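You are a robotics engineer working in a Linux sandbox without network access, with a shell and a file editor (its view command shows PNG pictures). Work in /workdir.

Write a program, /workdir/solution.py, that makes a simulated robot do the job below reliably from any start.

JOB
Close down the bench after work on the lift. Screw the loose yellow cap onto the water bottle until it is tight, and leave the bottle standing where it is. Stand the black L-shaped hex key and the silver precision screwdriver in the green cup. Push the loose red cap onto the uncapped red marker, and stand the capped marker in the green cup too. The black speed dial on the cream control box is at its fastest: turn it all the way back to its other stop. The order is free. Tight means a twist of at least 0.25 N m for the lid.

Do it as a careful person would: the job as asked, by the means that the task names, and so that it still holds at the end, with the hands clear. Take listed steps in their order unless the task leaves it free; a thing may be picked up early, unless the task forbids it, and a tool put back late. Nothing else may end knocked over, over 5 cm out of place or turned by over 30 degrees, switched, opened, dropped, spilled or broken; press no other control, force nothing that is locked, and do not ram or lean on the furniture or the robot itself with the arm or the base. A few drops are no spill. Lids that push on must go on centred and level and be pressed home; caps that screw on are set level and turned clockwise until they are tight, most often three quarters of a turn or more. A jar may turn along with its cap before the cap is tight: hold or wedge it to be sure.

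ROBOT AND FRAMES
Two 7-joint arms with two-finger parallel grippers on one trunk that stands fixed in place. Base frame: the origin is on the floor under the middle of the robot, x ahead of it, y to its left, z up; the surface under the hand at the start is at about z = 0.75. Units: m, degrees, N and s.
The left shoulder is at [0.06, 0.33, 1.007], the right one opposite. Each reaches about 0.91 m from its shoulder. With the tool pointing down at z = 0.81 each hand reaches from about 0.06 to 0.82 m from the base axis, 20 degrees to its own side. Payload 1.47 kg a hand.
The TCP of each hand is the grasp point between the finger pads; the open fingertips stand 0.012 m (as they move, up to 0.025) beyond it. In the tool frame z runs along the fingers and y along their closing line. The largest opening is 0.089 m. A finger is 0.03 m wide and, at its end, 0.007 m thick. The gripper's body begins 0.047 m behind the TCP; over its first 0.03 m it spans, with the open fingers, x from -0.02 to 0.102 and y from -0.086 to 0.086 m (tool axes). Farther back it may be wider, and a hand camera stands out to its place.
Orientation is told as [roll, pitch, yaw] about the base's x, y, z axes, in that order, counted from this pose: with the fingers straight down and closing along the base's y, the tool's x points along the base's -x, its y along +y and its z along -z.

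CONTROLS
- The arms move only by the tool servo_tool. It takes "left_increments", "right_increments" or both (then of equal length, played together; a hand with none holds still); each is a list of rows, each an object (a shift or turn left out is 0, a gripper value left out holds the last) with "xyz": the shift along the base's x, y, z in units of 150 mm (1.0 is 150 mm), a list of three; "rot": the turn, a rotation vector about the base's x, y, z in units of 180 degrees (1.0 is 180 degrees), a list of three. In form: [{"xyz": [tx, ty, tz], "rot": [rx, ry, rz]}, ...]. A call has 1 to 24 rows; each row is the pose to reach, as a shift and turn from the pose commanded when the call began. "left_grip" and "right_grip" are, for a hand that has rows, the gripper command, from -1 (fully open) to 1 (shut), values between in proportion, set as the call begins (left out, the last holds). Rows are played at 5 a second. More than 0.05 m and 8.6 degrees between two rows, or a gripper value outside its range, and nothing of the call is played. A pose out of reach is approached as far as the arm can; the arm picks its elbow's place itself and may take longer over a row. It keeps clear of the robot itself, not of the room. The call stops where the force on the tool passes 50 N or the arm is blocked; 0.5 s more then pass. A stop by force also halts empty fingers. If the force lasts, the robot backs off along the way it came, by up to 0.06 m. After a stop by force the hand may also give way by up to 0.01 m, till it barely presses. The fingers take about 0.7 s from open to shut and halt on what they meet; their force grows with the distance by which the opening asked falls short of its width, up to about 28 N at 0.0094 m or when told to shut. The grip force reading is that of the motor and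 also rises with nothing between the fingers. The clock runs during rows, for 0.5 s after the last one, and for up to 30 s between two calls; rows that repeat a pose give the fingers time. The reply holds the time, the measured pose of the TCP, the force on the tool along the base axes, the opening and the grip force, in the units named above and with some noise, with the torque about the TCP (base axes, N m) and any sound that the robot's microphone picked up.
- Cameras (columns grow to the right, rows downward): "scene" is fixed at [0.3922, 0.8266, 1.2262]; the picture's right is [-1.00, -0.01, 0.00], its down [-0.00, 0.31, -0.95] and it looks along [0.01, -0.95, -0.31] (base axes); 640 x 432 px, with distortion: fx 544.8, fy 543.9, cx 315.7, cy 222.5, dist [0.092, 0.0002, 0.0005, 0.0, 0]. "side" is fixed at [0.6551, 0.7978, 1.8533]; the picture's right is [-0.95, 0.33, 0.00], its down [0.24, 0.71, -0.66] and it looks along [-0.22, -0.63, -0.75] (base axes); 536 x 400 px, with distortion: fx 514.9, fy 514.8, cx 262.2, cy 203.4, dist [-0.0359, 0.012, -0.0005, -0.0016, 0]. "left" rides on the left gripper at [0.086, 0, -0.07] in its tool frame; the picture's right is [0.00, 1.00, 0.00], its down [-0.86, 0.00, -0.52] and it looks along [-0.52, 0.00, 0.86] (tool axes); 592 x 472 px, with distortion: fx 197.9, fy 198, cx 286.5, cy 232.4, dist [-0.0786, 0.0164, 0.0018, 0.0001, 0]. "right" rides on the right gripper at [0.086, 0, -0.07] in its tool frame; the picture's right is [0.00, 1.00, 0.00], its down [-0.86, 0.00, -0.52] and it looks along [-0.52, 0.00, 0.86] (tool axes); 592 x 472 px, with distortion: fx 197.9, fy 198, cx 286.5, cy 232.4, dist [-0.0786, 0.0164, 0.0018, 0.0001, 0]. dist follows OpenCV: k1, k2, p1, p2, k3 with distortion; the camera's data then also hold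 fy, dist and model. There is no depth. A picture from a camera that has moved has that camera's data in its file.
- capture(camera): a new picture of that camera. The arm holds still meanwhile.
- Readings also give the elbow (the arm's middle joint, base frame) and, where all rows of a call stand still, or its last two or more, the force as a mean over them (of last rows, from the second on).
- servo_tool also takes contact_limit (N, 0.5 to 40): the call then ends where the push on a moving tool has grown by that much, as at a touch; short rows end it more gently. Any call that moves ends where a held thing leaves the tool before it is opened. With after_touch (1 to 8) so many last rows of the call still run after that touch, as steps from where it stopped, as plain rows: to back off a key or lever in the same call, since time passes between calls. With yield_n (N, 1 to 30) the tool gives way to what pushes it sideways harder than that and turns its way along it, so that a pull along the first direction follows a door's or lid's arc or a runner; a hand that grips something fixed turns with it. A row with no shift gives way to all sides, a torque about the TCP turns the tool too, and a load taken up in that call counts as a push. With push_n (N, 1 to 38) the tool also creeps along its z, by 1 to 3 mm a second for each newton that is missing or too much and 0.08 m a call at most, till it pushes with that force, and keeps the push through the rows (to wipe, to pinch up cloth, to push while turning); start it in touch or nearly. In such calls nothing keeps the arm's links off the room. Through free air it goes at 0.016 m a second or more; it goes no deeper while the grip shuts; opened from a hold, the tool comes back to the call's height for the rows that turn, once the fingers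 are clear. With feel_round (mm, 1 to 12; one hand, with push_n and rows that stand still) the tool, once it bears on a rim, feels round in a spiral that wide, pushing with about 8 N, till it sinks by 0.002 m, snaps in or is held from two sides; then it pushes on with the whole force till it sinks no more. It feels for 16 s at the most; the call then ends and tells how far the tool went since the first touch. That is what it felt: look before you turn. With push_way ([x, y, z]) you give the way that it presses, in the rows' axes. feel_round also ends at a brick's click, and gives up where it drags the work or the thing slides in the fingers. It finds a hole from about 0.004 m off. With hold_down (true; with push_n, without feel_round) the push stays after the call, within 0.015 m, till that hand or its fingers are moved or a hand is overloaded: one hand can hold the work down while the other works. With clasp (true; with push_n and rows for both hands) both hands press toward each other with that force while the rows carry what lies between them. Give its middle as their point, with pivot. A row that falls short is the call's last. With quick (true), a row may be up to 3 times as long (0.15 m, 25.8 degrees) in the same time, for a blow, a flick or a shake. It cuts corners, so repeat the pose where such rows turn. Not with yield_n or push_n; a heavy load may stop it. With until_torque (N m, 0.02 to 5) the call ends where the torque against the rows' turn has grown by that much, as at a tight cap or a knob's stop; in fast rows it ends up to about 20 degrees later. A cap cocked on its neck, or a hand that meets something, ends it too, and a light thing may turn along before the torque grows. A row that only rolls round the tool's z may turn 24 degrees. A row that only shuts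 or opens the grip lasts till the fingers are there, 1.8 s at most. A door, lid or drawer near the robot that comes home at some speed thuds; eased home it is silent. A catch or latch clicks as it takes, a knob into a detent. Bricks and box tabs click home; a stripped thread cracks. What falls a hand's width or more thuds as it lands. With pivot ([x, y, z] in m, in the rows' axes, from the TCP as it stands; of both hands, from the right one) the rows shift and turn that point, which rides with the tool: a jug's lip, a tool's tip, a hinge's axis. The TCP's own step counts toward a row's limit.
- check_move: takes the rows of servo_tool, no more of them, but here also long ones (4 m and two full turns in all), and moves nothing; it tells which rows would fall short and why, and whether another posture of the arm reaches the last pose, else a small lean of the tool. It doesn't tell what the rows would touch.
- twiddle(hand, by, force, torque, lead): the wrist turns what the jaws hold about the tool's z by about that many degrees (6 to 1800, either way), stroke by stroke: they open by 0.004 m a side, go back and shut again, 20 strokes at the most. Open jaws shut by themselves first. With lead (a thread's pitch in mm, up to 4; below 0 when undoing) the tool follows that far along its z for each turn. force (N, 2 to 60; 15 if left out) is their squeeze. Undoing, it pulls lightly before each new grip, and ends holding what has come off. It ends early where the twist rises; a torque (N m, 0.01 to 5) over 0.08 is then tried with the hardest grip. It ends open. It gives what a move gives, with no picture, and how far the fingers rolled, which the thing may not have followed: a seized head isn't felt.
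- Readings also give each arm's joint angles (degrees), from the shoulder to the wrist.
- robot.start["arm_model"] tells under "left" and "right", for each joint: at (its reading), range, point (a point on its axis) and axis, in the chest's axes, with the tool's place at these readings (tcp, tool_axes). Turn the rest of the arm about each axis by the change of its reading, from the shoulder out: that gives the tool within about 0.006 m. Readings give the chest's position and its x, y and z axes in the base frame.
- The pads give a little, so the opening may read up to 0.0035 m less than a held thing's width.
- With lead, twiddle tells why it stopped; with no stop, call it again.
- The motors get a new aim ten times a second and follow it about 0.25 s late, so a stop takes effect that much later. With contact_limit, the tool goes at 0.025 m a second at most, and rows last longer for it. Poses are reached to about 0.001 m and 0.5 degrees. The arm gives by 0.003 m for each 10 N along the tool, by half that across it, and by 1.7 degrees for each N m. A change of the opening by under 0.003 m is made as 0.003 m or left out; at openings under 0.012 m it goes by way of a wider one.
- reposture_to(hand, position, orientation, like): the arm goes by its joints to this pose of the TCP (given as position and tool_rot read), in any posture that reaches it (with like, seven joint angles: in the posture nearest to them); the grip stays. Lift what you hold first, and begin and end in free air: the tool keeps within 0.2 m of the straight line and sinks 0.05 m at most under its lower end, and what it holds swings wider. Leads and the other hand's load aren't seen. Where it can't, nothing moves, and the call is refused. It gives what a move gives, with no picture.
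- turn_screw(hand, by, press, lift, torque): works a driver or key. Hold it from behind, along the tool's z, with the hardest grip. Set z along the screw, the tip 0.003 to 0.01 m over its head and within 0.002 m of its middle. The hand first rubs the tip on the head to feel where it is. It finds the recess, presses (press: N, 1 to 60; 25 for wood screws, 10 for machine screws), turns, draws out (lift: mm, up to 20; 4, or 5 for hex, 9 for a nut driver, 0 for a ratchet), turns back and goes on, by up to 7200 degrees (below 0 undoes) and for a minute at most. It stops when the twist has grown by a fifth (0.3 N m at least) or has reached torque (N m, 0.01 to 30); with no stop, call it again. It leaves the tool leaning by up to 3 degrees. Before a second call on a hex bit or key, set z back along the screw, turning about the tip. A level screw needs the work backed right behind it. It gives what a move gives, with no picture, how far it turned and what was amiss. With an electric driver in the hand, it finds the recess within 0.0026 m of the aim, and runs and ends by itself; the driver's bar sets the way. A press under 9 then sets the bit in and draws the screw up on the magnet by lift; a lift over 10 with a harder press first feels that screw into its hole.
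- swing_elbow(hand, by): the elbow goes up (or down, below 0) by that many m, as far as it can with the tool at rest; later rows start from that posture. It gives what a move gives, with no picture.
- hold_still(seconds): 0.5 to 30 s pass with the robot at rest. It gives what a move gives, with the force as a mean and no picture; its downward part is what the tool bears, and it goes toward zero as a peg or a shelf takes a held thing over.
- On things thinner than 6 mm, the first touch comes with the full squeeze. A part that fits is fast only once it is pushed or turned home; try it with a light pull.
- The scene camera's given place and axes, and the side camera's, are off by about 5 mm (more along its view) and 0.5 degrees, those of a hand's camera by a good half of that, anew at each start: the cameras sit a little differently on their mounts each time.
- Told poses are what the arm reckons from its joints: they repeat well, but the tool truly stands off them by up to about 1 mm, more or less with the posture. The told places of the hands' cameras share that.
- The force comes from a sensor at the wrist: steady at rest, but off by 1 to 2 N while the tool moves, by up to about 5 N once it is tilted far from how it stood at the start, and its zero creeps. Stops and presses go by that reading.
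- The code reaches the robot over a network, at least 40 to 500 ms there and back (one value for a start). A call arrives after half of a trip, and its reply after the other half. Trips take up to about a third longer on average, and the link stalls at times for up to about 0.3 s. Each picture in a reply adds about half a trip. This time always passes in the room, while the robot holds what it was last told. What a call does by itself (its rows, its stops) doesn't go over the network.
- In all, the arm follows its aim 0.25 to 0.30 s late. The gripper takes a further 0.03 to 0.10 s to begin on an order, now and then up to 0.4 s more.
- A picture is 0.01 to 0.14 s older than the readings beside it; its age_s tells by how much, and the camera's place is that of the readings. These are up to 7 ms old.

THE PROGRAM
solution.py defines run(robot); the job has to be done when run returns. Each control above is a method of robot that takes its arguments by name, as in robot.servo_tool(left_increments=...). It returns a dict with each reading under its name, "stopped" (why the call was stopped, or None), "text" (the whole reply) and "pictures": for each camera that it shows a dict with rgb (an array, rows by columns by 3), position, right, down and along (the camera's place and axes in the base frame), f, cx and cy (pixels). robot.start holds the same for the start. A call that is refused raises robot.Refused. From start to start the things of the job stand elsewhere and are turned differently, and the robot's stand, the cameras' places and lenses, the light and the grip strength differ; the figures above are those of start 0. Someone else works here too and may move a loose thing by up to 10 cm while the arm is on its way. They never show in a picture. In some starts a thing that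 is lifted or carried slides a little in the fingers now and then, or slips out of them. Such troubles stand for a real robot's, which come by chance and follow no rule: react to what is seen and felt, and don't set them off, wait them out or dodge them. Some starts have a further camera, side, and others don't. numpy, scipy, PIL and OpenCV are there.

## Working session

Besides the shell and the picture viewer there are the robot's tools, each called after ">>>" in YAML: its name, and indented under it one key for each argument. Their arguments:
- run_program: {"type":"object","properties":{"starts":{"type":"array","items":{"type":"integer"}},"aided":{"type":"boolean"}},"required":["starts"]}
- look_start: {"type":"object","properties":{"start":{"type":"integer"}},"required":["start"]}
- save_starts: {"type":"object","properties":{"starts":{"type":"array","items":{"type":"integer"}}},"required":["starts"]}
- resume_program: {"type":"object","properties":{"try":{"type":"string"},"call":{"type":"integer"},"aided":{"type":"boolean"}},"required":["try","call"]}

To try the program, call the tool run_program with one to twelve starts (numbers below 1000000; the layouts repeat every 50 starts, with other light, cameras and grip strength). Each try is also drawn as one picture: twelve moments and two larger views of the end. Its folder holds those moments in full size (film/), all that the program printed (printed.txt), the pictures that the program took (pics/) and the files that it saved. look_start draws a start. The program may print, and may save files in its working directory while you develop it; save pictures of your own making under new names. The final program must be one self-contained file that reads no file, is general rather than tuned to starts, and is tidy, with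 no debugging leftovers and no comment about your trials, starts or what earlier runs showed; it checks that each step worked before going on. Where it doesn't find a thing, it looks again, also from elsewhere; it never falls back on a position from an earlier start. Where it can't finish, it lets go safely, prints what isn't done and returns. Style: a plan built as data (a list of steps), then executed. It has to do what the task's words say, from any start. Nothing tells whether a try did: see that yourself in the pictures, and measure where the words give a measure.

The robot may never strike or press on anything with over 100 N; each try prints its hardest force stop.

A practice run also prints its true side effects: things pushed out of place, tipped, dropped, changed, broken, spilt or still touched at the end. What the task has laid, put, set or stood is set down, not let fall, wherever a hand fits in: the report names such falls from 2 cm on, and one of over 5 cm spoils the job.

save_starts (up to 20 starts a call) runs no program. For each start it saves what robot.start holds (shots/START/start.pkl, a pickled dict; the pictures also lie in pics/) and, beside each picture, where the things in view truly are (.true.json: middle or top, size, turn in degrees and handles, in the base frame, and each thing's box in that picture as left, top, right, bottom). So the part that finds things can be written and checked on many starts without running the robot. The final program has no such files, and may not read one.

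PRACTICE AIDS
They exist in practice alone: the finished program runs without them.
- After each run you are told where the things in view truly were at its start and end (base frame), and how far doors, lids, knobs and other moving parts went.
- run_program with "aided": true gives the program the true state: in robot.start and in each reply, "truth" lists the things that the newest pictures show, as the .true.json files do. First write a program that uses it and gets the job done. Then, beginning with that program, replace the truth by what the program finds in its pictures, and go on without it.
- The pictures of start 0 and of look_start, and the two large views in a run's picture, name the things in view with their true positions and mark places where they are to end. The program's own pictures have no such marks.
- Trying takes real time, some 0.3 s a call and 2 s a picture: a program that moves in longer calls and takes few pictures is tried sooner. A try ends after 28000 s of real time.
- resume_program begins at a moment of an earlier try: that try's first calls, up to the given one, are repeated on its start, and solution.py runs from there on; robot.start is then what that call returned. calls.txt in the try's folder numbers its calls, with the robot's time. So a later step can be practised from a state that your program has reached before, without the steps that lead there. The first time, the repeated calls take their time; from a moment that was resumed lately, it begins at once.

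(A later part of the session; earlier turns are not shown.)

```bash
cd /workdir; cat src/d_motion.py src/e_bench.py
```

```text
# ---------------------------------------------------------------- the robot's controls

class Rig:
    """The robot's controls and readings, in terms of poses."""

    def __init__(self, robot):
        self.robot, self.state, self.heard = robot, dict(robot.start), ""
        self.arms = {hand: Arm(robot.start, hand) for hand in HANDS}

    def call(self, name, **arguments):
        try:
            reply = getattr(self.robot, name)(**arguments)
        except self.robot.Refused as refusal:
            raise Trouble(f"{name} was refused: {refusal}") from None
        self.state.update(reply)
        self.heard += str(reply.get("heard", ""))
        return reply

    def pose(self, hand):
        return reading_to_pose(self.state[hand + "_position"], self.state[hand + "_tool_rot"])

    def joints(self, hand):
        return np.radians(self.state[hand + "_joint angles"])

    def opening(self, hand):
        return self.state[hand + "_opening"]

    def force(self, hand):
        return np.array(self.state[hand + "_ft_force"])

    def moment(self, hand):
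        return np.array(self.state[hand + "_moment"])

    def picture(self, hand):
        return self.call("capture", camera=hand)["pictures"][hand]

    def play(self, hand, path, opening=None, **options):
        """Plays the poses as rows, and tells why if it was stopped on the way."""
        if opening is not None:
            options[hand + "_grip"] = float(np.clip(1 - 2 * opening / FULL_OPEN, -1, 1))
        base = self.pose(hand)
        for first in range(0, len(path), 24):
            poses = path[first:first + 24]
            options[hand + "_increments"] = [{"xyz": (shift / 0.15).tolist(), "rot": (spin / np.pi).tolist()}
                                             for shift, spin in zip(*difference(base, poses))]
            stopped = self.call("servo_tool", **options)["stopped"]
            if stopped:
                return stopped
            base = poses[-1]
        return ""

    def reposture(self, hand, T, posture):
        position, orientation = pose_to_reading(T)
        return self.call("reposture_to", hand=hand, position=position, orientation=orientation,
                         like=np.degrees(posture).tolist())["stopped"]

    def spheres(self, hand):
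        """Spheres that fill the arm and its hand."""
        return np.concatenate([moved_spheres(self.pose(hand), gripper_spheres(self.opening(hand))),
                               self.arms[hand].link_spheres(self.joints(hand)[None])[0]])


# ---------------------------------------------------------------- keeping clear

ALOFT = 1.15            # from this height of the TCP on, an arm may swing freely over all that is on the bench


def skin(spheres, count=120):
    """Points all over the spheres; one without a radius is a point."""
    height = np.linspace(-1, 1, count)[:, None]
    ball = heading(137.508 * np.arange(count)) * np.sqrt(1 - height ** 2) + height * Z
    thick = spheres[spheres[:, 3] > 0]
    skins = thick[:, None, :3] + thick[:, None, 3:] * ball
    return np.concatenate([spheres[spheres[:, 3] == 0, :3], skins.reshape(-1, 3)])


def least_gap(first, second):
    """The least gap between two sets of spheres, for each pair of stacked sets."""
    distance = np.linalg.norm(first[..., :, None, :3] - second[..., None, :, :3], axis=-1)
    return (distance - first[..., :, None, 3] - second[..., None, :, 3]).min((-1, -2))


class Space:
    """What one arm has to keep clear of, with its fingers at some opening and maybe a load between them."""

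    def __init__(self, arm, obstacles, opening, load=None):
        self.arm, self.tree = arm, cKDTree(obstacles, balanced_tree=False)
        self.hand = gripper_spheres(opening)
        self.body = self.hand[self.hand[:, 3] > 0.01]
        self.all = self.hand if load is None else np.concatenate([self.hand, load])

    def gaps(self, spheres):
        distance = self.tree.query(spheres[..., :3], distance_upper_bound=0.12)[0]
        return np.minimum(distance - spheres[..., 3], 0.04).min(-1)

    def hand_gaps(self, poses):
        """The gap round the hand and its load; fingers and load may reach down to the bench."""
        body = moved_spheres(poses, self.body)
        over_bench = body[..., 2] - body[..., 3] - TABLE
        from_base = np.linalg.norm(body[..., :2] - self.arm.shoulder[:2], axis=-1) - body[..., 3] - 0.09
        return np.minimum(self.gaps(moved_spheres(poses, self.all)), np.minimum(over_bench, from_base).min(-1))

    def link_gaps(self, postures):
        links = self.arm.link_spheres(postures)
        return np.minimum(self.gaps(links), (links[..., 2] - links[..., 3]).min(-1) - TABLE)

    def lowest(self, poses):
        spheres = moved_spheres(poses, self.all)
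        return (spheres[..., 2] - spheres[..., 3]).min(-1)

    def merits(self, poses, need=0.004):
        """How roomy and comfortable each pose is for the arm; minus infinity where it can't be used."""
        merits, gaps = np.full(len(poses), -np.inf), self.hand_gaps(poses)
        free = np.flatnonzero(gaps > need)
        if len(free):
            postures, comfort = self.arm.solve(poses[free])
            usable = (comfort > 0) & (self.link_gaps(postures) > 0.015)
            merits[free[usable]] = (120 * np.minimum(gaps[free], 0.014) + 3 * np.minimum(comfort, 0.35))[usable]
        return merits

    def is_free(self, path, need):
        fine = [between(A, B, 0.012, 4.0) for A, B in zip(path, path[1:])]
        return self.hand_gaps(np.concatenate([path, *fine])).min() >= need

    def passage(self, posture, *paths):
        """The arm's postures along the paths, or None if it would not get through or its links would touch."""
        postures = self.arm.follow(posture, np.concatenate(paths))
        need = min(0.01, self.link_gaps(posture[None])[0] - 0.003)
        return postures if postures is not None and self.link_gaps(postures).min() > need else None

    def joint_path(self, start, end):
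        """Rows that take the arm evenly by its joints from one posture to another."""
        poses = self.arm.forward(np.linspace(start, end, 300))[0]
        shift, spin = difference(poses[:-1], poses[1:])
        length = np.cumsum(np.maximum(np.linalg.norm(shift, axis=1) / 0.04, np.linalg.norm(spin, axis=1) / 0.125))
        marks = np.linspace(0, length[-1], 2 + int(length[-1]))[1:]
        return poses[1 + np.minimum(np.searchsorted(length, marks), len(length) - 1)]

    def route(self, start, posture, goal, onward, most_drift):
        """Rows up, across and down to the goal, from where the arm can go onward; None if there are none.

        The servo lets the elbow drift round on the way; it may end that far (radians) from its top.
        """
        def raised(T, level, pull):
            rise = max(0.0, level - self.lowest(T))
            return shifted(T, rise * Z + min(pull, rise) * unit((self.arm.shoulder - T[:3, 3]) * (1, 1, 0)))

        ends = self.hand_gaps(np.array([start, goal]))
        needs, floor = np.minimum(ends - 0.002, 0.004), min(self.lowest(start), self.lowest(goal)) - 0.01
        across = 0.02 if len(self.all) == len(self.hand) else 0.03
        for level, pull in [(0.0, 0.0), *itertools.product((0.82, 0.9, 1.0, 1.06, 1.14), (0.0, 0.1))]:
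            up, over = raised(start, level, pull), raised(goal, level, pull)
            rise, fall = between(start, up), between(over, goal)
            if not (self.is_free(np.array([start, up]), needs[0]) and self.is_free(np.array([over, goal]), needs[1])):
                continue
            risen, (wanted, comfort) = self.arm.follow(posture, rise), self.arm.solve(over[None])
            if risen is None or comfort[0] < -0.1:
                continue
            short = np.linalg.norm(difference(up, over)[0]) < 0.04
            need = min(across, self.hand_gaps(np.array([up, over])).min() - 0.002) if short else across
            for middle in (between(up, over), self.joint_path(risen[-1], wanted[0])):
                if self.lowest(middle).min() < floor or not self.is_free(np.array([up, *middle]), max(need, 0.002)):
                    continue
                path = np.array([*rise, up, *middle, over, *fall, goal])
                postures = self.passage(posture, path, onward)
                arrived = None if postures is None else postures[len(path) - 1]
                if arrived is not None and self.arm.comfort(arrived) > -0.03 and abs(arrived[2]) < most_drift:
                    return path
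        return None

    def way_aloft(self, T, posture):
        """Rows from T to where the arm may swing freely, and its posture there; None if there are none."""
        need, inward = min(self.hand_gaps(T) - 0.002, 0.004), (self.arm.shoulder - T[:3, 3]) * (1, 1, 0)
        height = ALOFT + max(0.0, np.linalg.norm(self.all[len(self.hand):, :3], axis=1).max(initial=0.0) - 0.11)
        upright = Rotation.align_vectors([-Z], [T[:3, 2]])[0].as_rotvec()
        for first, pull, part in itertools.product((0.08, 0.2, 0.02), (0.0, 0.5, 1.0), (0.0, 0.5, 1.0)):
            low = shifted(T, first * Z)
            place = low[:3, 3] + pull * (inward - 0.4 * unit(inward)) + max(0.0, height - low[2, 3]) * Z
            high = pose(place, Rotation.from_rotvec(part * upright).as_matrix() @ T[:3, :3])
            path = np.array([T, *between(T, low), *between(low, high)])
            if self.is_free(path, need) and self.is_free(between(low, high)[-2:], 0.035):
                postures = self.passage(posture, path)
                if postures is not None:
                    return path, postures[-1]
        return None

    def detour(self, start, posture, goal, onward):
        """Rows aloft, a posture to swing into there, and rows from it down to the goal; None if there are none."""
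        wanted, comfort = self.arm.solve(goal[None])
        if comfort[0] > -0.03 and self.passage(wanted[0], goal[None], onward) is not None:
            down = self.way_aloft(goal, wanted[0])
            up = down and self.way_aloft(start, posture)
            if up:
                return up[0], down[1], down[0][::-1]
        return None


def best_first(merits, count):
    order = np.argsort(-merits)[:count]
    return order[np.isfinite(merits[order])]


def straddle(point, camera_side, lean, roll, opening, gap):
    """Tool poses with the fingers astride a level bar through the point, their lowest corner at the height gap.

    The bar runs toward camera_side; the fingers lean along it and roll round it.
    """
    camera_side, lean, roll = np.broadcast_arrays(camera_side, lean, roll)
    upright = turn(Z, camera_side) @ turn(X, roll)
    T = upright @ tool((0, 0, 0), 0.0, lean)
    anchor = np.stack([-0.015 * np.clip(lean / 15, -1, 1), 0 * lean, 0 * lean + fingertip(opening)], -1)
    T = shifted(T, point - (T[..., :3, :3] @ anchor[..., None])[..., 0])
    lowest = apply(T, finger_corners(opening))[..., 2].min(-1)
    return shifted(T, upright[..., :3, 2] * ((gap - lowest) / upright[..., 2, 2])[..., None])


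# ---------------------------------------------------------------- what is where, and getting about

PARKED = {hand: tool((0.3, 0.52 * SIDE[hand], 1.08), 70.0 * SIDE[hand]) for hand in HANDS}
LOOKOUTS = [((0.42, 0.3, 1.05), 80.0), ((0.55, 0.16, 1.05), 10.0), ((0.36, 0.12, 1.05), 120.0),
            ((0.56, 0.4, 1.05), 30.0), ((0.33, 0.42, 1.05), -40.0), ((0.42, 0.1, 1.05), -30.0)]
HOVER = 0.07
TALL = ("bottle", "closed bottle", "cup")
WIDTHS = {"lid": 2 * LID_RADIUS, "cap": 2 * PEN_RADIUS, "marker": 2 * PEN_RADIUS, "capped marker": 2 * PEN_RADIUS,
          "key": 2 * KEY_RADIUS, "screwdriver": 2 * DRIVER_RADIUS}


def near(T, name, reach=0.14):
    x, y, _ = at(T, SHAPES[name].middle)
    return x - reach, x + reach, y - reach, y + reach


def apart(name, A, B):
    """How far the thing's outline lies apart between two of its poses."""
    return np.linalg.norm(apply(A, SHAPES[name].outline) - apply(B, SHAPES[name].outline), axis=1).max()


class Bench:
    """Keeps track of the things, looks at them and moves the hands among them."""

    def __init__(self, robot):
        self.rig, self.random = Rig(robot), np.random.default_rng(0)
        self.loose = ["cup", "box", "bottle", "marker", "lid", "cap", "screwdriver", "key"]
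        self.things, self.in_cup, self.held, self.fallen = {}, {}, {}, set()
        self.top, self.clutter, self.wood = None, np.zeros((0, 3)), dict.fromkeys(HANDS, WOOD)
        self.first_pictures = {hand: [robot.start["pictures"][hand]] for hand in HANDS}
        self.mounts = {hand: np.linalg.inv(self.rig.pose(hand)) @ told_camera(self.first_pictures[hand][0])
                       for hand in HANDS}
        self.first_stances = [self.stance(hand, self.first_pictures[hand][0]) for hand in HANDS]

    def carrier(self, name):
        return next((hand for hand, (load, _) in self.held.items() if load == name), None)

    def carried(self, hand):
        return self.rig.pose(hand) @ self.held[hand][1]

    def poses(self):
        """Where each thing is whose place is known."""
        in_cup = {name: self.things["cup"] @ T for name, T in self.in_cup.items() if "cup" in self.things}
        return {**self.things, **in_cup, **{name: self.carried(hand) for hand, (name, _) in self.held.items()}}

    def missing(self):
        return [name for name in self.loose if name not in self.poses() and name not in self.in_cup]

    def join(self, first, second, whole):
        """Notes that two things have become one."""
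        self.loose = [name for name in self.loose if name not in (first, second)] + [whole]
        self.things.pop(second, None)
        if first in self.things:
            self.things[whole] = self.things.pop(first)

    # ---- looking

    def stance(self, hand, picture):
        """A picture with the pose of its hand, and the pieces of that hand and of the other arm."""
        own, other = ([apply(self.rig.pose(h), piece) for piece in gripper_outlines(self.rig.opening(h))]
                      for h in (hand, OTHER[hand]))
        spheres = self.rig.spheres(OTHER[hand])
        other += [skin(sphere[None] * (1, 1, 1, 1.15), 40) for sphere in spheres[spheres[:, 3] > 0.02]]
        return hand, picture, self.rig.pose(hand), own, other

    def view(self, hand, picture, T, own, other):
        view = View(picture, T @ self.mounts[hand], self.wood[hand], other).hiding(before=own)
        view.cues()
        self.wood[hand] = view.wood
        if self.top is not None:
            view.back_with(self.top)
        return view

    def look(self, hand):
        return self.view(*self.stance(hand, self.rig.picture(hand)))

    def without_others(self, views, name=None, *beside):
        """The views without the robot and the known things, as far as they can hide or resemble the one named."""
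        poses, cues, cleared = self.poses(), SHAPES[name].cues if name else (), []
        parts = [(part.cue, apply(T, part.outline)) for other, T in poses.items()
                 if other != name and other not in beside for part in SHAPES[other].parts]
        for view in views:
            far = view.depth(apply(poses[name], SHAPES[name].outline)).mean() if name in poses else np.inf
            alike, before, behind = [], [], []
            for cue, piece in parts + [("", piece) for piece in view.other_arm]:
                (alike if cue in cues else behind if view.depth(piece).min() > far else before).append(piece)
            cleared.append(view.hiding(alike, before, behind))
        return cleared

    def refit(self, name, views, *beside):
        """Finds a thing again at or near its last place; forgets it if it is not there."""
        views, last = self.without_others(views, name, *beside), self.things.pop(name)
        T = search(name, views, near(last, name), last)
        if T is not None:
            self.things[name] = T
        return T

    def notice_changes(self, views, *but):
        """Follows any thing that the views show to have left its place."""
        for name, last in list(self.things.items()):
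            shape = SHAPES[name]
            clear = [] if name in but else self.without_others(views, name)
            if (any(patch.shares.min() > 0.5 for patch in patches_of(shape, last, clear, 0.9))
                    and match_of(shape, last, clear, 1.6) < 0.6 * shape.least_match):
                T = search(name, clear, near(last, name), last)
                self.things[name] = last if T is None else T

    def lookout_stances(self, lookout):
        (x, y, z), camera_side = lookout
        stances = []
        for hand in HANDS:
            goal = tool((x, y * SIDE[hand], z), camera_side * SIDE[hand])
            if hand not in self.held and self.go(hand, goal[None], FULL_OPEN) is not None:
                stances.append(self.stance(hand, self.rig.picture(hand)))
        return stances

    def first_views(self):
        """Looks over the bench, and learns from that how the cameras sit and where the bench ends."""
        stances = self.first_stances + self.lookout_stances(LOOKOUTS[0]) + self.lookout_stances(LOOKOUTS[1])
        for hand in HANDS:
            pictures = [picture for h, picture, *_ in stances if h == hand]
            self.mounts[hand] = find_mount(pictures, self.mounts[hand], self.rig.opening(hand))
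        views = [self.view(*stance) for stance in stances]
        self.top = find_bench_top(self.without_others(views))
        for view in views:
            view.back_with(self.top)
        return views

    def survey(self):
        """Looks from one place after another until every loose thing is found."""
        first = self.top is None
        views, lookouts = (self.first_views(), LOOKOUTS[2:]) if first else ([], LOOKOUTS)
        for lookout in [None] * first + lookouts:
            if lookout:
                views += [self.view(*stance) for stance in self.lookout_stances(lookout)]
                self.notice_changes(views[-2:])
            for name in self.missing() if views else []:
                T = search(name, self.without_others(views, name))
                if T is not None:
                    self.things[name] = T
            if not self.missing():
                break
        if first:
            self.clutter = find_clutter(self.without_others(views))

    def locate(self, name):
        if name not in self.things:
            self.survey()
        if name not in self.things:
            raise Trouble(f"the {name} is not to be seen")
        return self.things[name]

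    def watch(self, hand, point, leans, distances, merit_of=None):
        """A view of the point from this hand, or None; merit_of tells how good each direction of sight is."""
        sides, lean, distance = self.random.uniform(*np.transpose([(-180, 180), leans, distances]), (400, 3)).T
        poses = tool(point, sides, lean) @ pose(-distance[:, None] * Z)
        eyes = at(poses, self.mounts[hand][:3, 3])
        sights = unit(point - eyes)
        merits = self.space(hand).merits(poses, 0.03) - 8 * distance + (merit_of(sights) if merit_of else 0.0)
        tall = [self.rig.spheres(OTHER[hand])] + [moved_spheres(T, SHAPES[name].spheres[::20])
                                                  for name, T in self.things.items() if name in TALL]
        rays = np.pad(np.linspace(eyes, point, 8, axis=1)[:, :5], ((0, 0), (0, 0), (0, 1)))
        merits -= 4 * (least_gap(rays, np.concatenate(tall)) < 0.02)
        behind = point + sights * (TABLE - point[2]) / np.minimum(sights[:, 2:], -0.01)
        merits -= 3 * ~lies_within(self.top, behind, min(0.08, point[2] - TABLE))
        return None if self.go(hand, poses[best_first(merits, 6)], 0.06) is None else self.look(hand)

    def refit_load(self, hand, views, *beside):
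        """Finds how the load really sits: it can have slid between the pads, or turned on them."""
        name, grip = self.held[hand]
        shape, T, views = SHAPES[name], self.rig.pose(hand), self.without_others(views, name, *beside)
        pinch = pose((0, 0, fingertip(WIDTHS[name]) - 0.008))
        x, y, z = T[:3, :3].T

        def fit(slid):
            fitted = refine(shape, T @ slid, views, (0.002 * x, 0.0008 * y, 0.002 * z),
                            (0.008 * x, 0.05 * y, 0.008 * z), (np.linalg.inv(slid) @ pinch)[:3, 3])
            return match_of(shape, fitted, views), np.linalg.inv(T) @ fitted

        match, slid = fit(grip)
        if match < 0.8:
            slides = [pinch @ pose((dx, 0, dz)) @ turn(Y, angle) @ np.linalg.inv(pinch) @ grip
                      for dx, dz in ((0, 0), (-0.008, 0), (0.008, 0), (0, 0.008), (0, -0.008))
                      for angle in (0, -8, 8, -17, 17, -28, 28, -40, 40)]
            other = fit(max(slides, key=lambda slide: match_of(shape, T @ slide, views, 2.0)))
            match, slid = other if other[0] > match + 0.1 else (match, slid)
        if match > 0.7 * shape.least_match:
            self.held[hand] = name, slid
        return match

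    # ---- moving

    def space(self, hand, leave_out=(), opening=None, loaded=True):
        """What this hand has to keep clear of, but for the things or the other hand that are left out."""
        name, grip = self.held.get(hand, (None, None))
        base = [(*self.rig.arms[OTHER[hand]].shoulder[:2], z, 0.085) for z in np.arange(0.8, 1.05, 0.05)]
        spheres = [moved_spheres(T, SHAPES[thing].spheres) for thing, T in self.poses().items()
                   if thing not in leave_out and thing != name]
        spheres += [base] + ([] if OTHER[hand] in leave_out else [self.rig.spheres(OTHER[hand])])
        load = None
        if name and loaded:
            load = moved_spheres(grip, SHAPES[name].spheres[::1 + len(SHAPES[name].spheres) // 60])
        return Space(self.rig.arms[hand], np.concatenate([skin(np.concatenate(spheres)), self.clutter]),
                     self.rig.opening(hand) if opening is None else opening, load)

    def check_loads(self):
        for hand, (name, _) in list(self.held.items()):
            if self.rig.opening(hand) < 0.45 * WIDTHS[name]:
                del self.held[hand]
                self.fallen.add(name)
                self.rig.call("hold_still", seconds=3.0)
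                raise Trouble(f"the {name} slipped from the fingers")

    def play(self, hand, path, opening=None, **options):
        """Moves a hand, and makes sure afterwards that neither hand has lost its load."""
        stopped = self.rig.play(hand, path, opening, **options)
        self.check_loads()
        return stopped

    def line(self, hand, goal, opening=None, step=0.04, **options):
        path = between(self.rig.pose(hand), goal, step)
        return self.play(hand, np.concatenate([path, path[-1:]]), opening, **options)

    def shift(self, hand, by, **options):
        return self.line(hand, shifted(self.rig.pose(hand), by), **options)

    def fingers(self, hand, opening):
        self.play(hand, self.rig.pose(hand)[None], opening)

    def release(self, hand, by=0.012):
        self.held.pop(hand, None)
        self.fingers(hand, self.rig.opening(hand) + by)

    def press(self, hand, way, force, rows=1, **options):
        self.play(hand, np.array([self.rig.pose(hand)] * rows), push_n=force, push_way=list(way), **options)

    def travel(self, hand, space, goal, onward, opening, most_drift):
        """Goes to the goal by rows, or with no most_drift by way of a swing aloft; False if there is no way."""
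        start, posture = self.rig.pose(hand), self.rig.joints(hand)
        if most_drift:
            path = space.route(start, posture, goal, onward, most_drift)
            if path is None:
                return False
            stopped = self.play(hand, path, opening)
        else:
            legs = space.detour(start, posture, goal, onward)
            if legs is None:
                return False
            stopped = self.play(hand, legs[0], opening) or self.rig.reposture(hand, legs[2][0], legs[1])
            self.check_loads()
            stopped = stopped or self.play(hand, np.concatenate([legs[2][1:], goal[None]]))
        shift, spin = difference(self.rig.pose(hand), goal)
        if stopped or np.linalg.norm(shift) > 0.008 or np.linalg.norm(spin) > 0.07:
            raise Trouble(f"the {hand} hand did not get through: {stopped or 'it fell short'}")
        return True

    def go(self, hand, goals, opening=None, onward=lambda k: np.zeros((0, 4, 4))):
        """Takes the hand to the first of the goals to which there is a way; gives its number, or None."""
        space = self.space(hand, opening=opening)
        manners = [(np.pi,), (None,)] if hand in self.held else [(1.0, None), (np.pi,)]
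        for drifts, k in itertools.product(manners, range(len(goals))):
            if any(self.travel(hand, space, goals[k], onward(k), opening, drift) for drift in drifts):
                return k
        return None

    def park(self, hand):
        if np.linalg.norm(difference(self.rig.pose(hand), PARKED[hand])[0]) > 0.1:
            self.go(hand, shifted(PARKED[hand], np.array([0 * Z, 0.08 * Z, 0.08 * X])))

    def make_way(self, hand, point):
        """Leaves room for the other hand to work at the point. A load stays low, and well over the bench."""
        if hand not in self.held:
            return self.park(hand)
        space, now = self.space(hand), self.rig.pose(hand)
        x, y, spin = self.random.uniform((0.42, -0.1, -180), (0.64, 0.5, 180), (500, 3)).T
        poses = pose(np.stack([x, y * SIDE[hand], 0 * x], -1)) @ turn(Z, spin) @ pose(rotation=now[:3, :3])
        poses = np.concatenate([now[None], shifted(poses, (TABLE + HOVER - space.lowest(poses))[:, None] * Z)])
        lane = np.pad(np.linspace(self.rig.arms[OTHER[hand]].shoulder, point, 8), ((0, 0), (0, 1)))
        room = least_gap(moved_spheres(poses, space.all) * (1, 1, 0, 1), lane * (1, 1, 0, 1))
        shift, spin = difference(now, poses)
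        merits = (space.merits(poses, 0.03) + 40 * np.minimum(room, 0.2) - 3 * np.linalg.norm(shift, axis=1)
                  - 0.4 * np.linalg.norm(spin, axis=1) - 3 * ~lies_within(self.top, poses[:, :3, 3], 0.13))
        if room[0] < 0.18 and merits.argmax() > 0:
            self.go(hand, poses[best_first(merits, 4)])
```

```bash
cd /workdir; cat src/f_handling.py
```

```text
# ---------------------------------------------------------------- picking up and setting down

@dataclass
class Hold:
    """How a lying thing may be taken: the least, best and most of each measure."""
    along: tuple            # the place on its axis
    lean: tuple             # the fingers' lean toward its free end, degrees
    free_end: float         # 1 or -1: the way along its axis to the end that sticks out of the hand
    roll: float = 12.0


HOLDS = {
    "key": [Hold((0.077, 0.084, 0.087), (36.0, 47.0, 56.0), -1.0, roll=0.0),
            Hold((0.011, 0.012, 0.015), (36.0, 45.0, 52.0), 1.0, roll=0.0)],
    "screwdriver": [Hold((0.01, 0.028, 0.045), (0.0, 30.0, 52.0), 1.0)],
    "marker": [Hold((0.012, 0.036, 0.052), (-15.0, 10.0, 45.0), 1.0)],
    "capped marker": [Hold((0.008, 0.015, 0.024), (20.0, 42.0, 55.0), 1.0),
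                      Hold((0.111, 0.12, 0.127), (20.0, 42.0, 55.0), -1.0)],
    "cap": [Hold((0.03, 0.037, 0.042), (15.0, 35.0, 55.0), -1.0)],
    "lid": [Hold((0.013, 0.014, 0.015), (50.0, 55.0, 58.0), -1.0, roll=0.0)],
}
UPRIGHT_HOLDS = {"lid": (0.0055, 50.0), "cap": (0.023, 25.0)}       # the fingertips' height, the most lean
PLAY = 0.016                                                        # by which the fingers open wider than a thing
HOLLOW = 0.2                                                        # the least hollowness of an open end


def centred(grip):
    """The grip after the pads have brought the thing's axis into the plane between them."""
    axis, point = grip[:3, 2], at(grip, (0, 0, max(0.0, -grip[:3, 3] @ grip[:3, 2])))
    hinge = unit(np.cross(axis, axis * (1, 0, 1)) + 1e-12)
    return shifted(turned(grip, point, hinge, np.degrees(abs(np.arcsin(axis[1])))), -point[1] * Y)


def awkwardness(T):
    """How far a tool pose is from pointing down with its fingers side by side."""
    return T[2, 2] + 2 * abs(T[2, 1])


class Handler(Bench):
    """Takes things from the bench and sets them down on it."""

    def grasps(self, name, T, anyhow=False, count=500):
        """Tool poses that take the resting thing, and how well each agrees with its hold."""
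        random = self.random
        if not SHAPES[name].has_heading(T):
            height, most = UPRIGHT_HOLDS[name]
            lean = random.uniform(-25, most, count) * (random.random(count) < 0.6)
            if T[2, 2] < 0:
                lean, height = random.uniform(50, 58, count), height - 0.003
            poses = straddle(T[:3, 3], random.uniform(-180, 180, count), lean, 0.0, WIDTHS[name], TABLE + height)
            return poses, -0.05 * abs(lean)
        holds, length = HOLDS[name], np.ptp(SHAPES[name].outline[:, 2])
        if anyhow and length > 0.04:
            along = (0.012, 0.5 * length, min(length - 0.008, 0.11))
            holds = [Hold(along, (0.0, 0.0, 52.0), end, holds[0].roll) for end in (1.0, -1.0)]
        poses, merits = [], []
        for rank, hold in enumerate(holds):
            along, lean = random.triangular(*hold.along, count), random.uniform(hold.lean[0], hold.lean[2], count)
            roll = hold.roll * random.uniform(-1, 1, count) * (random.random(count) < 0.5)
            poses.append(straddle(T[:3, 3] + along[:, None] * T[:3, 2], bearing(hold.free_end * T[:3, 2]), lean, roll,
                                  WIDTHS[name] + PLAY, TABLE + (0.0018 if name == "key" else 0.003)))
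            merits.append(-25 * abs(along - hold.along[1]) - 0.02 * abs(lean - hold.lean[1]) - 0.06 * abs(roll)
                          - 0.5 * rank)
        return np.concatenate(poses), np.concatenate(merits)

    def choose_grasps(self, name, hands, suits, anyhow):
        """Hands and grasps, the best first; suits tells how well a hand and grip serve what comes next."""
        T, choices = self.locate(name), []
        poses, merits = self.grasps(name, T, anyhow)
        for hand in hands:
            space = self.space(hand, [name, OTHER[hand]], WIDTHS[name] + PLAY)
            total = merits + space.merits(poses)
            best = best_first(total, 40)
            for k in best[np.isfinite(space.merits(shifted(poses[best], HOVER * Z)))][::3]:
                later = suits(hand, np.linalg.inv(poses[k]) @ T) if suits else 0.0
                choices.append((total[k] + later, hand, poses[k]))
        return [choice[1:] for choice in sorted(choices, key=lambda choice: -choice[0]) if np.isfinite(choice[0])]

    def hover_over(self, name, choices):
        """Takes a hand over the thing for one of the grasps; gives the hand and its grip, or None."""
        for hand in dict.fromkeys(hand for hand, _ in choices):
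            self.make_way(OTHER[hand], self.things[name][:3, 3])
            grasps = np.array([grasp for h, grasp in choices if h == hand][:5])
            k = self.go(hand, shifted(grasps, HOVER * Z), WIDTHS[name] + PLAY, lambda k: grasps[k][None])
            if k is not None:
                return hand, np.linalg.inv(grasps[k]) @ self.things[name]
        return None

    def close_in(self, hand, name, grip):
        """Lowers the open fingers round the thing, looking on the way; False if it is no longer there."""
        for height in (0.024, 0.0):
            last, views = self.things[name], [self.look(hand)]
            self.notice_changes(views, name)
            T = self.refit(name, views)
            if T is None or apart(name, last, T) > 0.015:
                return False
            grasp = T @ np.linalg.inv(grip)
            if self.space(hand, [name]).hand_gaps(grasp) < 0.001:
                return False
            self.line(hand, shifted(grasp, (self.rig.pose(hand) - grasp)[2, 3] * Z))
            self.line(hand, shifted(grasp, height * Z), step=0.005 if height else 0.003, contact_limit=4.0)
            if self.rig.pose(hand)[2, 3] > grasp[2, 3] + height + 0.003:
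                return False
        return True

    def grip(self, hand, name):
        """Shuts the fingers on the thing between them; opens them again and gives False if they miss it."""
        if name == "key":
            self.fingers(hand, 0.013)
            self.press(hand, -Z, 5.0, rows=8)
        self.fingers(hand, 0.0)
        if abs(self.rig.opening(hand) - WIDTHS[name]) > min(0.004, 0.4 * WIDTHS[name]):
            self.fingers(hand, WIDTHS[name] + PLAY)
            return False
        self.held[hand] = name, centred(np.linalg.inv(self.rig.pose(hand)) @ self.things.pop(name))
        return True

    def find_mouth(self, name, hands):
        """Looks at the ends of a fallen lid or cap, so that its pose has the open end at the origin."""
        shape, hollows = SHAPES[name], {}
        length, lies = shape.outline[:, 2].max(), shape.has_heading(self.locate(name))
        for height, way in ((0.0, -1.0), (length, 1.0)):
            end, outward = at(self.locate(name), height * Z), way * self.things[name][:3, 2]
            wanted = -unit(outward + 0.6 * Z)
            for hand in sorted(hands, key=lambda hand: -SIDE[hand] * end[1]) if outward[2] > -0.9 else []:
                self.make_way(OTHER[hand], end)
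                view = self.watch(hand, end, (-20, 55), (0.06, 0.14), lambda sights: 12 * sights @ wanted)
                if view and self.refit(name, [view]) is not None:
                    if unit(view.camera[:3, 3] - end) @ outward > 0.4:
                        hollows[way] = hollowness(view, self.things[name], height, WIDTHS[name] / 2)
                    break
        if not hollows or lies != shape.has_heading(self.locate(name)):
            raise Trouble(f"could not look at the ends of the {name}")
        if hollows.get(1.0, HOLLOW) > hollows.get(-1.0, HOLLOW):
            self.things[name] = end_for_end(shape, self.things[name])

    def take(self, name, hands, suits=None, anyhow=False):
        """Picks a thing up, first setting it right way up or in a better place if need be; gives the hand."""
        free = [hand for hand in HANDS if hand not in self.held]
        for _ in range(7):
            if name in self.fallen and name in UPRIGHT_HOLDS and not anyhow:
                self.find_mouth(name, free)
                upward = self.things[name][2, 2]
                if upward < (0.5 if name == "lid" else -0.5):
                    self.set_down(self.take(name, free, anyhow=True), SHAPES[name].rests[int(upward < -0.5)])
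                    continue
            reached = self.hover_over(name, self.choose_grasps(name, hands, suits, anyhow))
            if reached is None and anyhow:
                break
            if reached is None:
                self.set_down(self.take(name, free, anyhow=True))
                continue
            hand, grip = reached
            taken = self.close_in(hand, name, grip) and self.grip(hand, name)
            self.shift(hand, HOVER * Z, step=0.02)
            if taken:
                return hand
        raise Trouble(f"found no way to pick up the {name}")

    def set_down(self, hand, rest=None):
        """Lays the load on a free place in front of the robot from where it is easy to take again."""
        name, grip = self.held[hand]
        shape, count = SHAPES[name], 600
        spins = turn(Z, np.arange(0, 360, 5.0) if shape.round else [0.0])
        rests = [T for rest in (shape.rests if rest is None else [rest]) for T in rest @ spins]
        rest = min(rests, key=lambda rest: awkwardness(rest @ np.linalg.inv(grip)))
        rest = shifted(rest, -at(rest, shape.middle) * (1, 1, 0))
        spots = self.random.uniform((0.42, -0.35, 0.0), (0.62, 0.35, 0.0), (count, 3))
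        moves = pose(spots) @ turn(Z, self.random.uniform(-180, 180, count))
        goals = moves @ rest @ np.linalg.inv(grip)
        space = self.space(hand, [OTHER[hand]], WIDTHS[name] + PLAY)
        room = space.tree.query(apply(moves @ rest, shape.outline[::6]) + 0.02 * Z)[0].min(-1)
        merits = space.merits(goals) + 40 * np.minimum(room, 0.11) - 4 * ~lies_within(self.top, spots, 0.14)
        again, liking = self.grasps(name, rest, count=40)
        best = best_first(merits, 120)
        merits[best] += np.max([self.space(h, [name, OTHER[h]], WIDTHS[name] + PLAY, loaded=False).merits(
            moves[best] @ again[liking.argmax()]) for h in HANDS] + [np.full(len(best), -3.0)], 0)
        best = best[best_first(merits[best], 6)]
        if len(best):
            self.make_way(OTHER[hand], goals[best[0], :3, 3])
        k = self.go(hand, shifted(goals[best], 0.04 * Z), onward=lambda k: goals[best[k]][None])
        if k is None:
            raise Trouble(f"found no place to set down the {name}")
        self.notice_changes([self.look(hand)])
        self.line(hand, shifted(goals[best[k]], -0.004 * Z), step=0.003, contact_limit=3.0)
        self.things[name] = moves[best[k]] @ rest
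        self.release(hand, PLAY)
        self.shift(hand, HOVER * Z, step=0.02)
        self.refit(name, [self.look(hand)])
```

```bash
cd /workdir; sed -n 1,330p src/g_job.py
```

```text
# ---------------------------------------------------------------- the job

TIGHT, TIGHTEN_TO = 0.28, 0.4           # N m on the lid
LEAST_TURN = 100.0                      # a lid that binds within fewer degrees is cocked


def inside_cup(spheres):
    """By how much the spheres, in the cup's frame, keep inside its wall where they are below its rim."""
    height = spheres[..., 2] / CUP_HEIGHT
    room = CUP_FOOT - 0.001 + (CUP_RIM - CUP_FOOT) * height - np.linalg.norm(spheres[..., :2], axis=-1)
    return np.where(height < 1, room - spheres[..., 3], 1.0).min(-1)


def from_cup_wall(spheres):
    height = np.minimum(spheres[..., 2], CUP_HEIGHT)
    beside = CUP_FOOT + (CUP_RIM - CUP_FOOT) * height / CUP_HEIGHT - np.linalg.norm(spheres[..., :2], axis=-1)
    return (np.hypot(beside, spheres[..., 2] - height) - spheres[..., 3]).min(-1)


class Job(Handler):
    """The steps of the job. Each can be begun again after a Trouble."""

    def __init__(self, robot):
        super().__init__(robot)
        self.holder, self.lid_turn, self.dial = None, 0.0, -DIAL_SWING

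    # ---- the bottle

    def over_neck(self, sides):
        """Upright tool poses with the fingers round the lid as it sits on the bottle."""
        height = LID_LOOSE + 0.0045 + fingertip(WIDTHS["lid"])
        return tool(self.things["bottle"][:3, 3] + height * Z, sides)

    def bottle_holds(self, hand):
        """Tool poses that hold the bottle from the side with the neck in view, and their merits; the best first."""
        sides, lean, height = self.random.uniform((-180, 85, 0.118), (180, 91, 0.125), (700, 3)).T
        poses = tool(self.things["bottle"][:3, 3] + height[:, None] * Z, sides, lean) @ pose(-0.007 * Z)
        space, turner = self.space(hand, ["lid", OTHER[hand]], FULL_OPEN, loaded=False), self.rig.arms[OTHER[hand]]
        merits = space.merits(poses) + 0.5 * space.merits(poses @ pose(-0.075 * Z))
        turning = self.over_neck(np.arange(-180.0, 180.0, 30.0))
        postures, comfort = turner.solve(turning)
        turning_arm = np.concatenate([turner.link_spheres(postures)[comfort.argmax()],
                                      moved_spheres(turning, gripper_spheres(0.04)[:7]).reshape(-1, 4)])
        best = best_first(merits, 60 if comfort.max() > 0 else 0)
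        if len(best):
            room = least_gap(space.arm.link_spheres(space.arm.solve(poses[best])[0]), turning_arm)
            merits[best] += np.where(room > 0.02, 15 * np.minimum(room, 0.1), -np.inf) + 3 * min(comfort.max(), 0.35)
        best = best[best_first(merits[best], 8)]
        return poses[best], merits[best]

    def hold_bottle(self, hand):
        for _ in range(4):
            last, holds = self.locate("bottle"), self.bottle_holds(hand)[0]
            befores = holds @ pose(-0.075 * Z)
            self.make_way(OTHER[hand], last[:3, 3])
            k = self.go(hand, shifted(befores, 0.1 * Z), FULL_OPEN, lambda k: np.array([befores[k], holds[k]]))
            if k is None:
                break
            for goal in (befores[k], holds[k]):
                views = [self.look(hand)]
                self.notice_changes(views, "bottle")
                T = self.refit_bottle(views)
                if T is None or apart("bottle", last, T) > 0.015:
                    break
                if self.line(hand, shifted(goal, (T - last)[:3, 3]), step=0.005, contact_limit=4.0):
                    self.line(hand, befores[k], step=0.02)
                    break
            else:
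                self.holder = hand
                self.fingers(hand, 2 * BOTTLE_RADIUS + 0.006)
                self.fingers(hand, 0.0)
                if abs(self.rig.opening(hand) - 2 * BOTTLE_RADIUS) < 0.008:
                    return
                self.free_bottle()
        raise Trouble("found no way to hold the bottle")

    def refit_bottle(self, views):
        """Finds the bottle by its neck where that is near and plain to see, else by all of it."""
        T, match = settle_on_bench(SHAPES["neck"], self.things["bottle"], self.without_others(views, "bottle"))
        if match < SHAPES["neck"].least_match:
            return self.things["bottle"] if self.holder else self.refit("bottle", views)
        self.things["bottle"] = T
        return T

    def free_bottle(self):
        if self.holder:
            hand, self.holder = self.holder, None
            self.fingers(hand, FULL_OPEN)
            self.line(hand, self.rig.pose(hand) @ pose(-0.075 * Z), step=0.02)

    def seats(self, grip, rise):
        """Tool poses that have the lid level over the neck, turned every way."""
        return (shifted(self.things["bottle"], (BOTTLE_HEIGHT + rise) * Z) @ turn(Z, np.arange(0.0, 360.0, 5.0))
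                @ np.linalg.inv(grip))

    def look_at_lid(self, hand):
        views = [self.look(hand), self.look(self.holder)]
        self.refit_bottle(views)
        self.refit_load(hand, views, "bottle")
        return self.carried(hand)

    def sits_well(self, lid):
        offset = lid[:3, 3] - self.things["bottle"][:3, 3]
        return np.linalg.norm(offset[:2]) < 0.003 and offset[2] < LID_LOOSE + 0.003 and lid[2, 2] > 0.993

    def seat_lid(self, hand):
        """Sets the held lid level on the neck and lets go of it."""
        seats = self.seats(self.held[hand][1], 0.015)
        across = abs(seats[:, :3, 0] @ self.rig.pose(self.holder)[:3, 1])
        best = best_first(self.space(hand).merits(seats) + 2 * across, 8)
        if self.go(hand, seats[best], onward=lambda k: shifted(seats[best[k]], -0.025 * Z)[None]) is None:
            raise Trouble("found no way to bring the lid to the bottle")
        for _ in range(3):
            for _ in range(3):
                lid = self.look_at_lid(hand)
                level = frame(self.things["bottle"][:3, 3] + (BOTTLE_HEIGHT + 0.003) * Z, Z, lid[:3, 0])
                self.line(hand, level @ np.linalg.inv(self.held[hand][1]), step=0.004, contact_limit=3.0)
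                if apart("lid", lid, level) < 0.002:
                    break
            self.shift(hand, -0.014 * Z, step=0.0012, contact_limit=3.0)
            if not self.sits_well(self.carried(hand)):
                self.press(hand, -Z, 8.0, feel_round=4.0)
            if self.sits_well(self.look_at_lid(hand)):
                self.things["lid"], self.lid_turn = self.carried(hand), 0.0
                return self.release(hand)
            self.shift(hand, 0.014 * Z, step=0.004)
        raise Trouble("the lid does not sink onto the neck")

    def lid_on_neck(self):
        """The lid's pose if the hand that holds the bottle sees it on the neck, else None."""
        shape, seat = SHAPES["lid"], shifted(self.things["bottle"], (LID_LOOSE + 0.001) * Z)
        self.things["lid"] = seat
        views = self.without_others([self.look(self.holder)], "lid", "bottle")
        views = [view.hiding(alike=pieces_of("neck", self.things["bottle"])[:1]) for view in views]
        self.things["lid"] = refine(shape, seat, views, (0.002 * X, 0.002 * Y, 0.002 * Z), (0.08 * X, 0.08 * Y))
        if match_of(shape, self.things["lid"], views) < shape.least_match:
            del self.things["lid"]
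            self.fallen.add("lid")
        return self.things.get("lid")

    def grip_lid(self, hand):
        """Shuts the upright fingers on the lid on the bottle, with the wrist wound back for a long turn."""
        arm, starts = self.rig.arms[hand], self.over_neck(np.arange(-180.0, 180.0, 5.0))
        postures, comfort = arm.solve(starts)
        best = best_first(np.where(comfort > 0.1, -arm.roll * postures[:, 6], -np.inf), 30)[::3]
        k = self.go(hand, shifted(starts[best], 0.025 * Z), WIDTHS["lid"] + 0.012, lambda k: starts[best[k]][None])
        if k is None or self.line(hand, starts[best[k]], step=0.005, contact_limit=4.0):
            raise Trouble("found no way to grip the lid on the bottle")
        self.fingers(hand, 0.0)
        if abs(self.rig.opening(hand) - WIDTHS["lid"]) > 0.003:
            raise Trouble("the fingers missed the lid on the bottle")

    def turn_lid(self, hand):
        """Turns the gripped lid clockwise as far as the wrist goes; True if it took the torque before that."""
        at_rest = self.rig.moment(hand)[2]
        while True:
            T, left = self.rig.pose(hand), 166 - self.rig.arms[hand].roll * np.degrees(self.rig.joints(hand)[6])
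            if left < 24:
                return False
            rows = turned(T, T[:3, 3], Z, -np.arange(8.0, min(161.0, left), 8.0))
            stopped = self.play(hand, rows, push_n=6.0, until_torque=TIGHTEN_TO)
            turned_by = -np.degrees(difference(T, self.rig.pose(hand))[1][2])
            self.lid_turn += turned_by
            tight = abs(self.rig.moment(hand)[2] - at_rest) >= TIGHT
            if tight or stopped or turned_by < 6:
                return tight

    def lift_lid(self, hand):
        """Turns a gripped lid that does not sit well back, and takes it off."""
        T, lid = self.rig.pose(hand), self.things.pop("lid")
        if 0 < self.lid_turn < 2 * LEAST_TURN:
            self.play(hand, turned(T, T[:3, 3], Z, np.arange(0.0, self.lid_turn + 8, 8.0)))
        self.held[hand] = "lid", centred(np.linalg.inv(T) @ lid)
        self.shift(hand, 0.025 * Z, step=0.004)

    def screw_lid(self, hand):
        """Seats the lid if need be and turns it, stroke by stroke, until it is tight."""
        for _ in range(6):
            if self.carrier("lid"):
                self.seat_lid(hand)
            if self.lid_on_neck() is None:
                raise Trouble("the lid is not on the neck")
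            well = self.sits_well(self.things["lid"])
            self.grip_lid(hand)
            tight = well and self.turn_lid(hand)
            if not well or (tight and self.lid_turn < LEAST_TURN) or (not tight and self.lid_turn > 800):
                self.lift_lid(hand)
                continue
            self.release(hand)
            self.shift(hand, 0.03 * Z)
            if tight:
                return
        raise Trouble("the lid does not get tight")

    def close_bottle(self):
        self.locate("bottle")
        holders = [OTHER[self.carrier("lid")]] if self.carrier("lid") else HANDS
        holder = max(holders, key=lambda hand: max(self.bottle_holds(hand)[1], default=-np.inf) + 0.5 * SIDE[hand])
        hand = OTHER[holder]
        if not self.carrier("lid") and self.locate("lid")[2, 3] < TABLE + 0.1:
            space = self.space(hand, ["lid", holder], WIDTHS["lid"])
            self.take("lid", [hand], lambda _, grip: 0.3 * space.merits(self.seats(grip, 0.0)).max())
        self.hold_bottle(holder)
        self.screw_lid(hand)
        self.join("bottle", "lid", "closed bottle")
        self.free_bottle()

    # ---- the dial

    def dial_strokes(self, hand, count=500):
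        """Paths along which the fingers, astride the dial's bar, turn it past its slow stop; the best first."""
        box, random = self.things["box"], self.random
        lean, back = random.uniform(-15, 52, count), random.choice((0.0, 180.0), count, p=(0.8, 0.2))
        first, last = random.uniform(-22, 22, (2, count)) * random.choice((0.0, 0.5, 1.0), count)
        part, rolls = np.linspace(0, 1, 22)[:, None], np.maximum(abs(first), abs(last))
        sides = bearing(box[:3, 0]) + self.dial + part * (DIAL_SWING + 13 - self.dial) + back
        paths = np.swapaxes(straddle(at(box, (0, 0, DIAL_TOP - 0.005)), sides, lean, first + part * (last - first),
                                     0.018, TABLE + DIAL_TOP - 0.0125), 0, 1)
        space = self.space(hand, [OTHER[hand]], 0.02)
        merits = -0.08 * rolls - 0.01 * abs(lean - 15) - back / 180
        for k, rise in ((0, 0.0), (7, 0.0), (14, 0.0), (-1, 0.0), (0, 0.04), (-1, 0.04)):
            usable = np.isfinite(merits)
            merits[usable] += space.merits(shifted(paths[usable, k], rise * Z), 0.003) / 6
        best = best_first(merits, 6)
        return paths[best], merits[best], rolls[best]

    def read_dial(self, hand):
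        """Looks at the box from where the hand is; False if it is not where it was or the dial can't be read."""
        last, view = self.things["box"], self.look(hand)
        box = self.refit("box", [view])
        angle = None if box is None else dial_angle(box, view)
        self.dial = self.dial if angle is None else angle
        return angle is not None and np.linalg.norm((box - last)[:3, 3]) < 0.012

    def turn_dial(self):
        for _ in range(4):
            last = self.locate("box")
            hand, (paths, _, rolls) = max(((hand, self.dial_strokes(hand)) for hand in HANDS),
                                          key=lambda choice: max(choice[1][1], default=-np.inf))
            self.make_way(OTHER[hand], last[:3, 3])
            k = self.go(hand, shifted(paths[:, 0], 0.04 * Z), 0.03,
                        lambda k: np.array([*paths[k], shifted(paths[k, -1], 0.04 * Z)]))
            if k is None:
                break
            planned = self.dial
            if not self.read_dial(hand) or abs(self.dial - planned) > 10:
                continue
            path, roll = self.things["box"] @ np.linalg.inv(last) @ paths[k], np.radians(rolls[k])
            self.line(hand, shifted(path[0], 0.02 * Z), 0.02)
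            if not self.line(hand, path[0], step=0.003, contact_limit=3.0):
                self.fingers(hand, DIAL_WIDTH * np.cos(roll) + 0.011 * np.sin(roll) + 0.0015)
                self.play(hand, path[1:], until_torque=0.3)
                self.release(hand, 0.011)
            self.shift(hand, 0.04 * Z)
            self.fingers(hand, 0.04)
            if self.read_dial(hand) and self.dial > DIAL_SWING - 7:
                return
        raise Trouble("the dial did not get to its slow stop")

    # ---- the marker

    def meetings(self, marker_hand, cap_hand, count=2500):
        """Poses of the two hands, low over bare bench, with the cap home on the marker; the best first."""
        grips = [np.linalg.inv(self.held[hand][1]) for hand in (marker_hand, cap_hand)]
        side, rise, spin, askew = self.random.uniform((15, 5, -180, -25), (165, 70, 180, 25), (count, 4)).T
        axes = heading(side * SIDE[cap_hand]) * np.cos(np.radians(rise))[:, None] + np.sin(np.radians(rise))[:, None] * Z
        points = self.random.uniform((0.42, -0.28, 0.86), (0.62, 0.28, 1.1), (count, 3))
        joint = frame(points, axes, X)
        cameras = [bearing(at(grip, self.mounts[marker_hand][:3, 3])) for grip in grips]
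        quarter = cameras[0] - cameras[1] + self.random.choice((-90.0, 90.0), count) + askew
        markers = joint @ turn(Z, spin) @ pose(-BARREL_END * Z) @ grips[0]
        caps = joint @ turn(Z, spin + quarter) @ grips[1]
        merits = -0.02 * abs(askew) - 8 * points[:, 2] - 1.5 * markers[:, 2, 2] - 2 * ~lies_within(self.top, points, 0.14)
        for name in set(TALL) & set(self.things):
            merits += 15 * np.minimum(np.linalg.norm((points - self.things[name][:3, 3])[:, :2], axis=1), 0.13)
        for hand, poses in ((marker_hand, markers), (cap_hand, caps), (cap_hand, shifted(caps, 0.05 * axes))):
            usable = np.isfinite(merits)
            merits[usable] += self.space(hand, [OTHER[hand], "marker", "cap"]).merits(poses[usable], 0.035)
        best = best_first(merits, 60)
        if len(best):
            arms = [np.concatenate([moved_spheres(poses[best], gripper_spheres(WIDTHS["cap"])),
                                    self.rig.arms[hand].link_spheres(self.rig.arms[hand].solve(poses[best])[0])], 1)
                    for hand, poses in ((marker_hand, markers), (cap_hand, caps))]
            room = least_gap(*arms)
            merits[best] += np.where(room > 0.008, 100 * np.minimum(room, 0.025), -np.inf)
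        best = best[best_first(merits[best], 5)]
        return markers[best], caps[best], axes[best]

    def look_at_cap(self, marker_hand, cap_hand):
        """Looks at marker and cap with both hands; gives their poses."""
        views = [self.look(marker_hand), self.look(cap_hand)]
        for hand, name in ((marker_hand, "marker"), (cap_hand, "cap")):
            if self.refit_load(hand, views) < 0.7 * SHAPES[name].least_match:
                raise Trouble(f"the {name} is not to be seen in the hand")
        return self.carried(marker_hand), self.carried(cap_hand)

    def aim_cap(self, marker_hand, cap_hand, gap):
        """Holds the cap in line with the marker, its mouth that far before the tip; tells how far off it was."""
        marker, cap = self.look_at_cap(marker_hand, cap_hand)
        aimed = frame(at(marker, (0, 0, MARKER_LENGTH + gap)), marker[:3, 2], cap[:3, 0])
        self.line(cap_hand, aimed @ np.linalg.inv(self.held[cap_hand][1]), step=0.01)
        return np.linalg.norm(np.cross((aimed - cap)[:3, 3], marker[:3, 2]))

    def push_cap(self, marker_hand, cap_hand):
        """Slides the cap over the tip and presses it; True if it has gone home."""
        way = -self.carried(marker_hand)[:3, 2]
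        self.rig.heard = ""
        self.shift(cap_hand, 0.04 * way, step=0.003, contact_limit=3.0)
        self.press(cap_hand, way, 22.0, feel_round=4.0)
        marker, cap = self.look_at_cap(marker_hand, cap_hand)
        gap = (np.linalg.inv(marker) @ cap)[2, 3] - BARREL_END
        return gap < (0.007 if "snap" in self.rig.heard else 0.001)

    def cap_marker(self):
        places = {name: self.poses()[name] if self.carrier(name) else self.locate(name) for name in ("marker", "cap")}
        cap_hand = self.carrier("cap") or OTHER.get(self.carrier("marker")) or (
            "left" if places["cap"][1, 3] > places["marker"][1, 3] else "right")
        marker_hand = OTHER[cap_hand]
        for name, hand in (("marker", marker_hand), ("cap", cap_hand)):
            if not self.carrier(name):
                self.take(name, [hand])
        markers, caps, axes = self.meetings(marker_hand, cap_hand)
        if len(markers):
            self.make_way(cap_hand, markers[0, :3, 3])
        k = self.go(marker_hand, markers)
        if k is None or self.go(cap_hand, shifted(caps[[k]], 0.06 * axes[k]), onward=lambda _: caps[[k]]) is None:
            raise Trouble("found no way to bring cap and marker together")
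        for _ in range(3):
```

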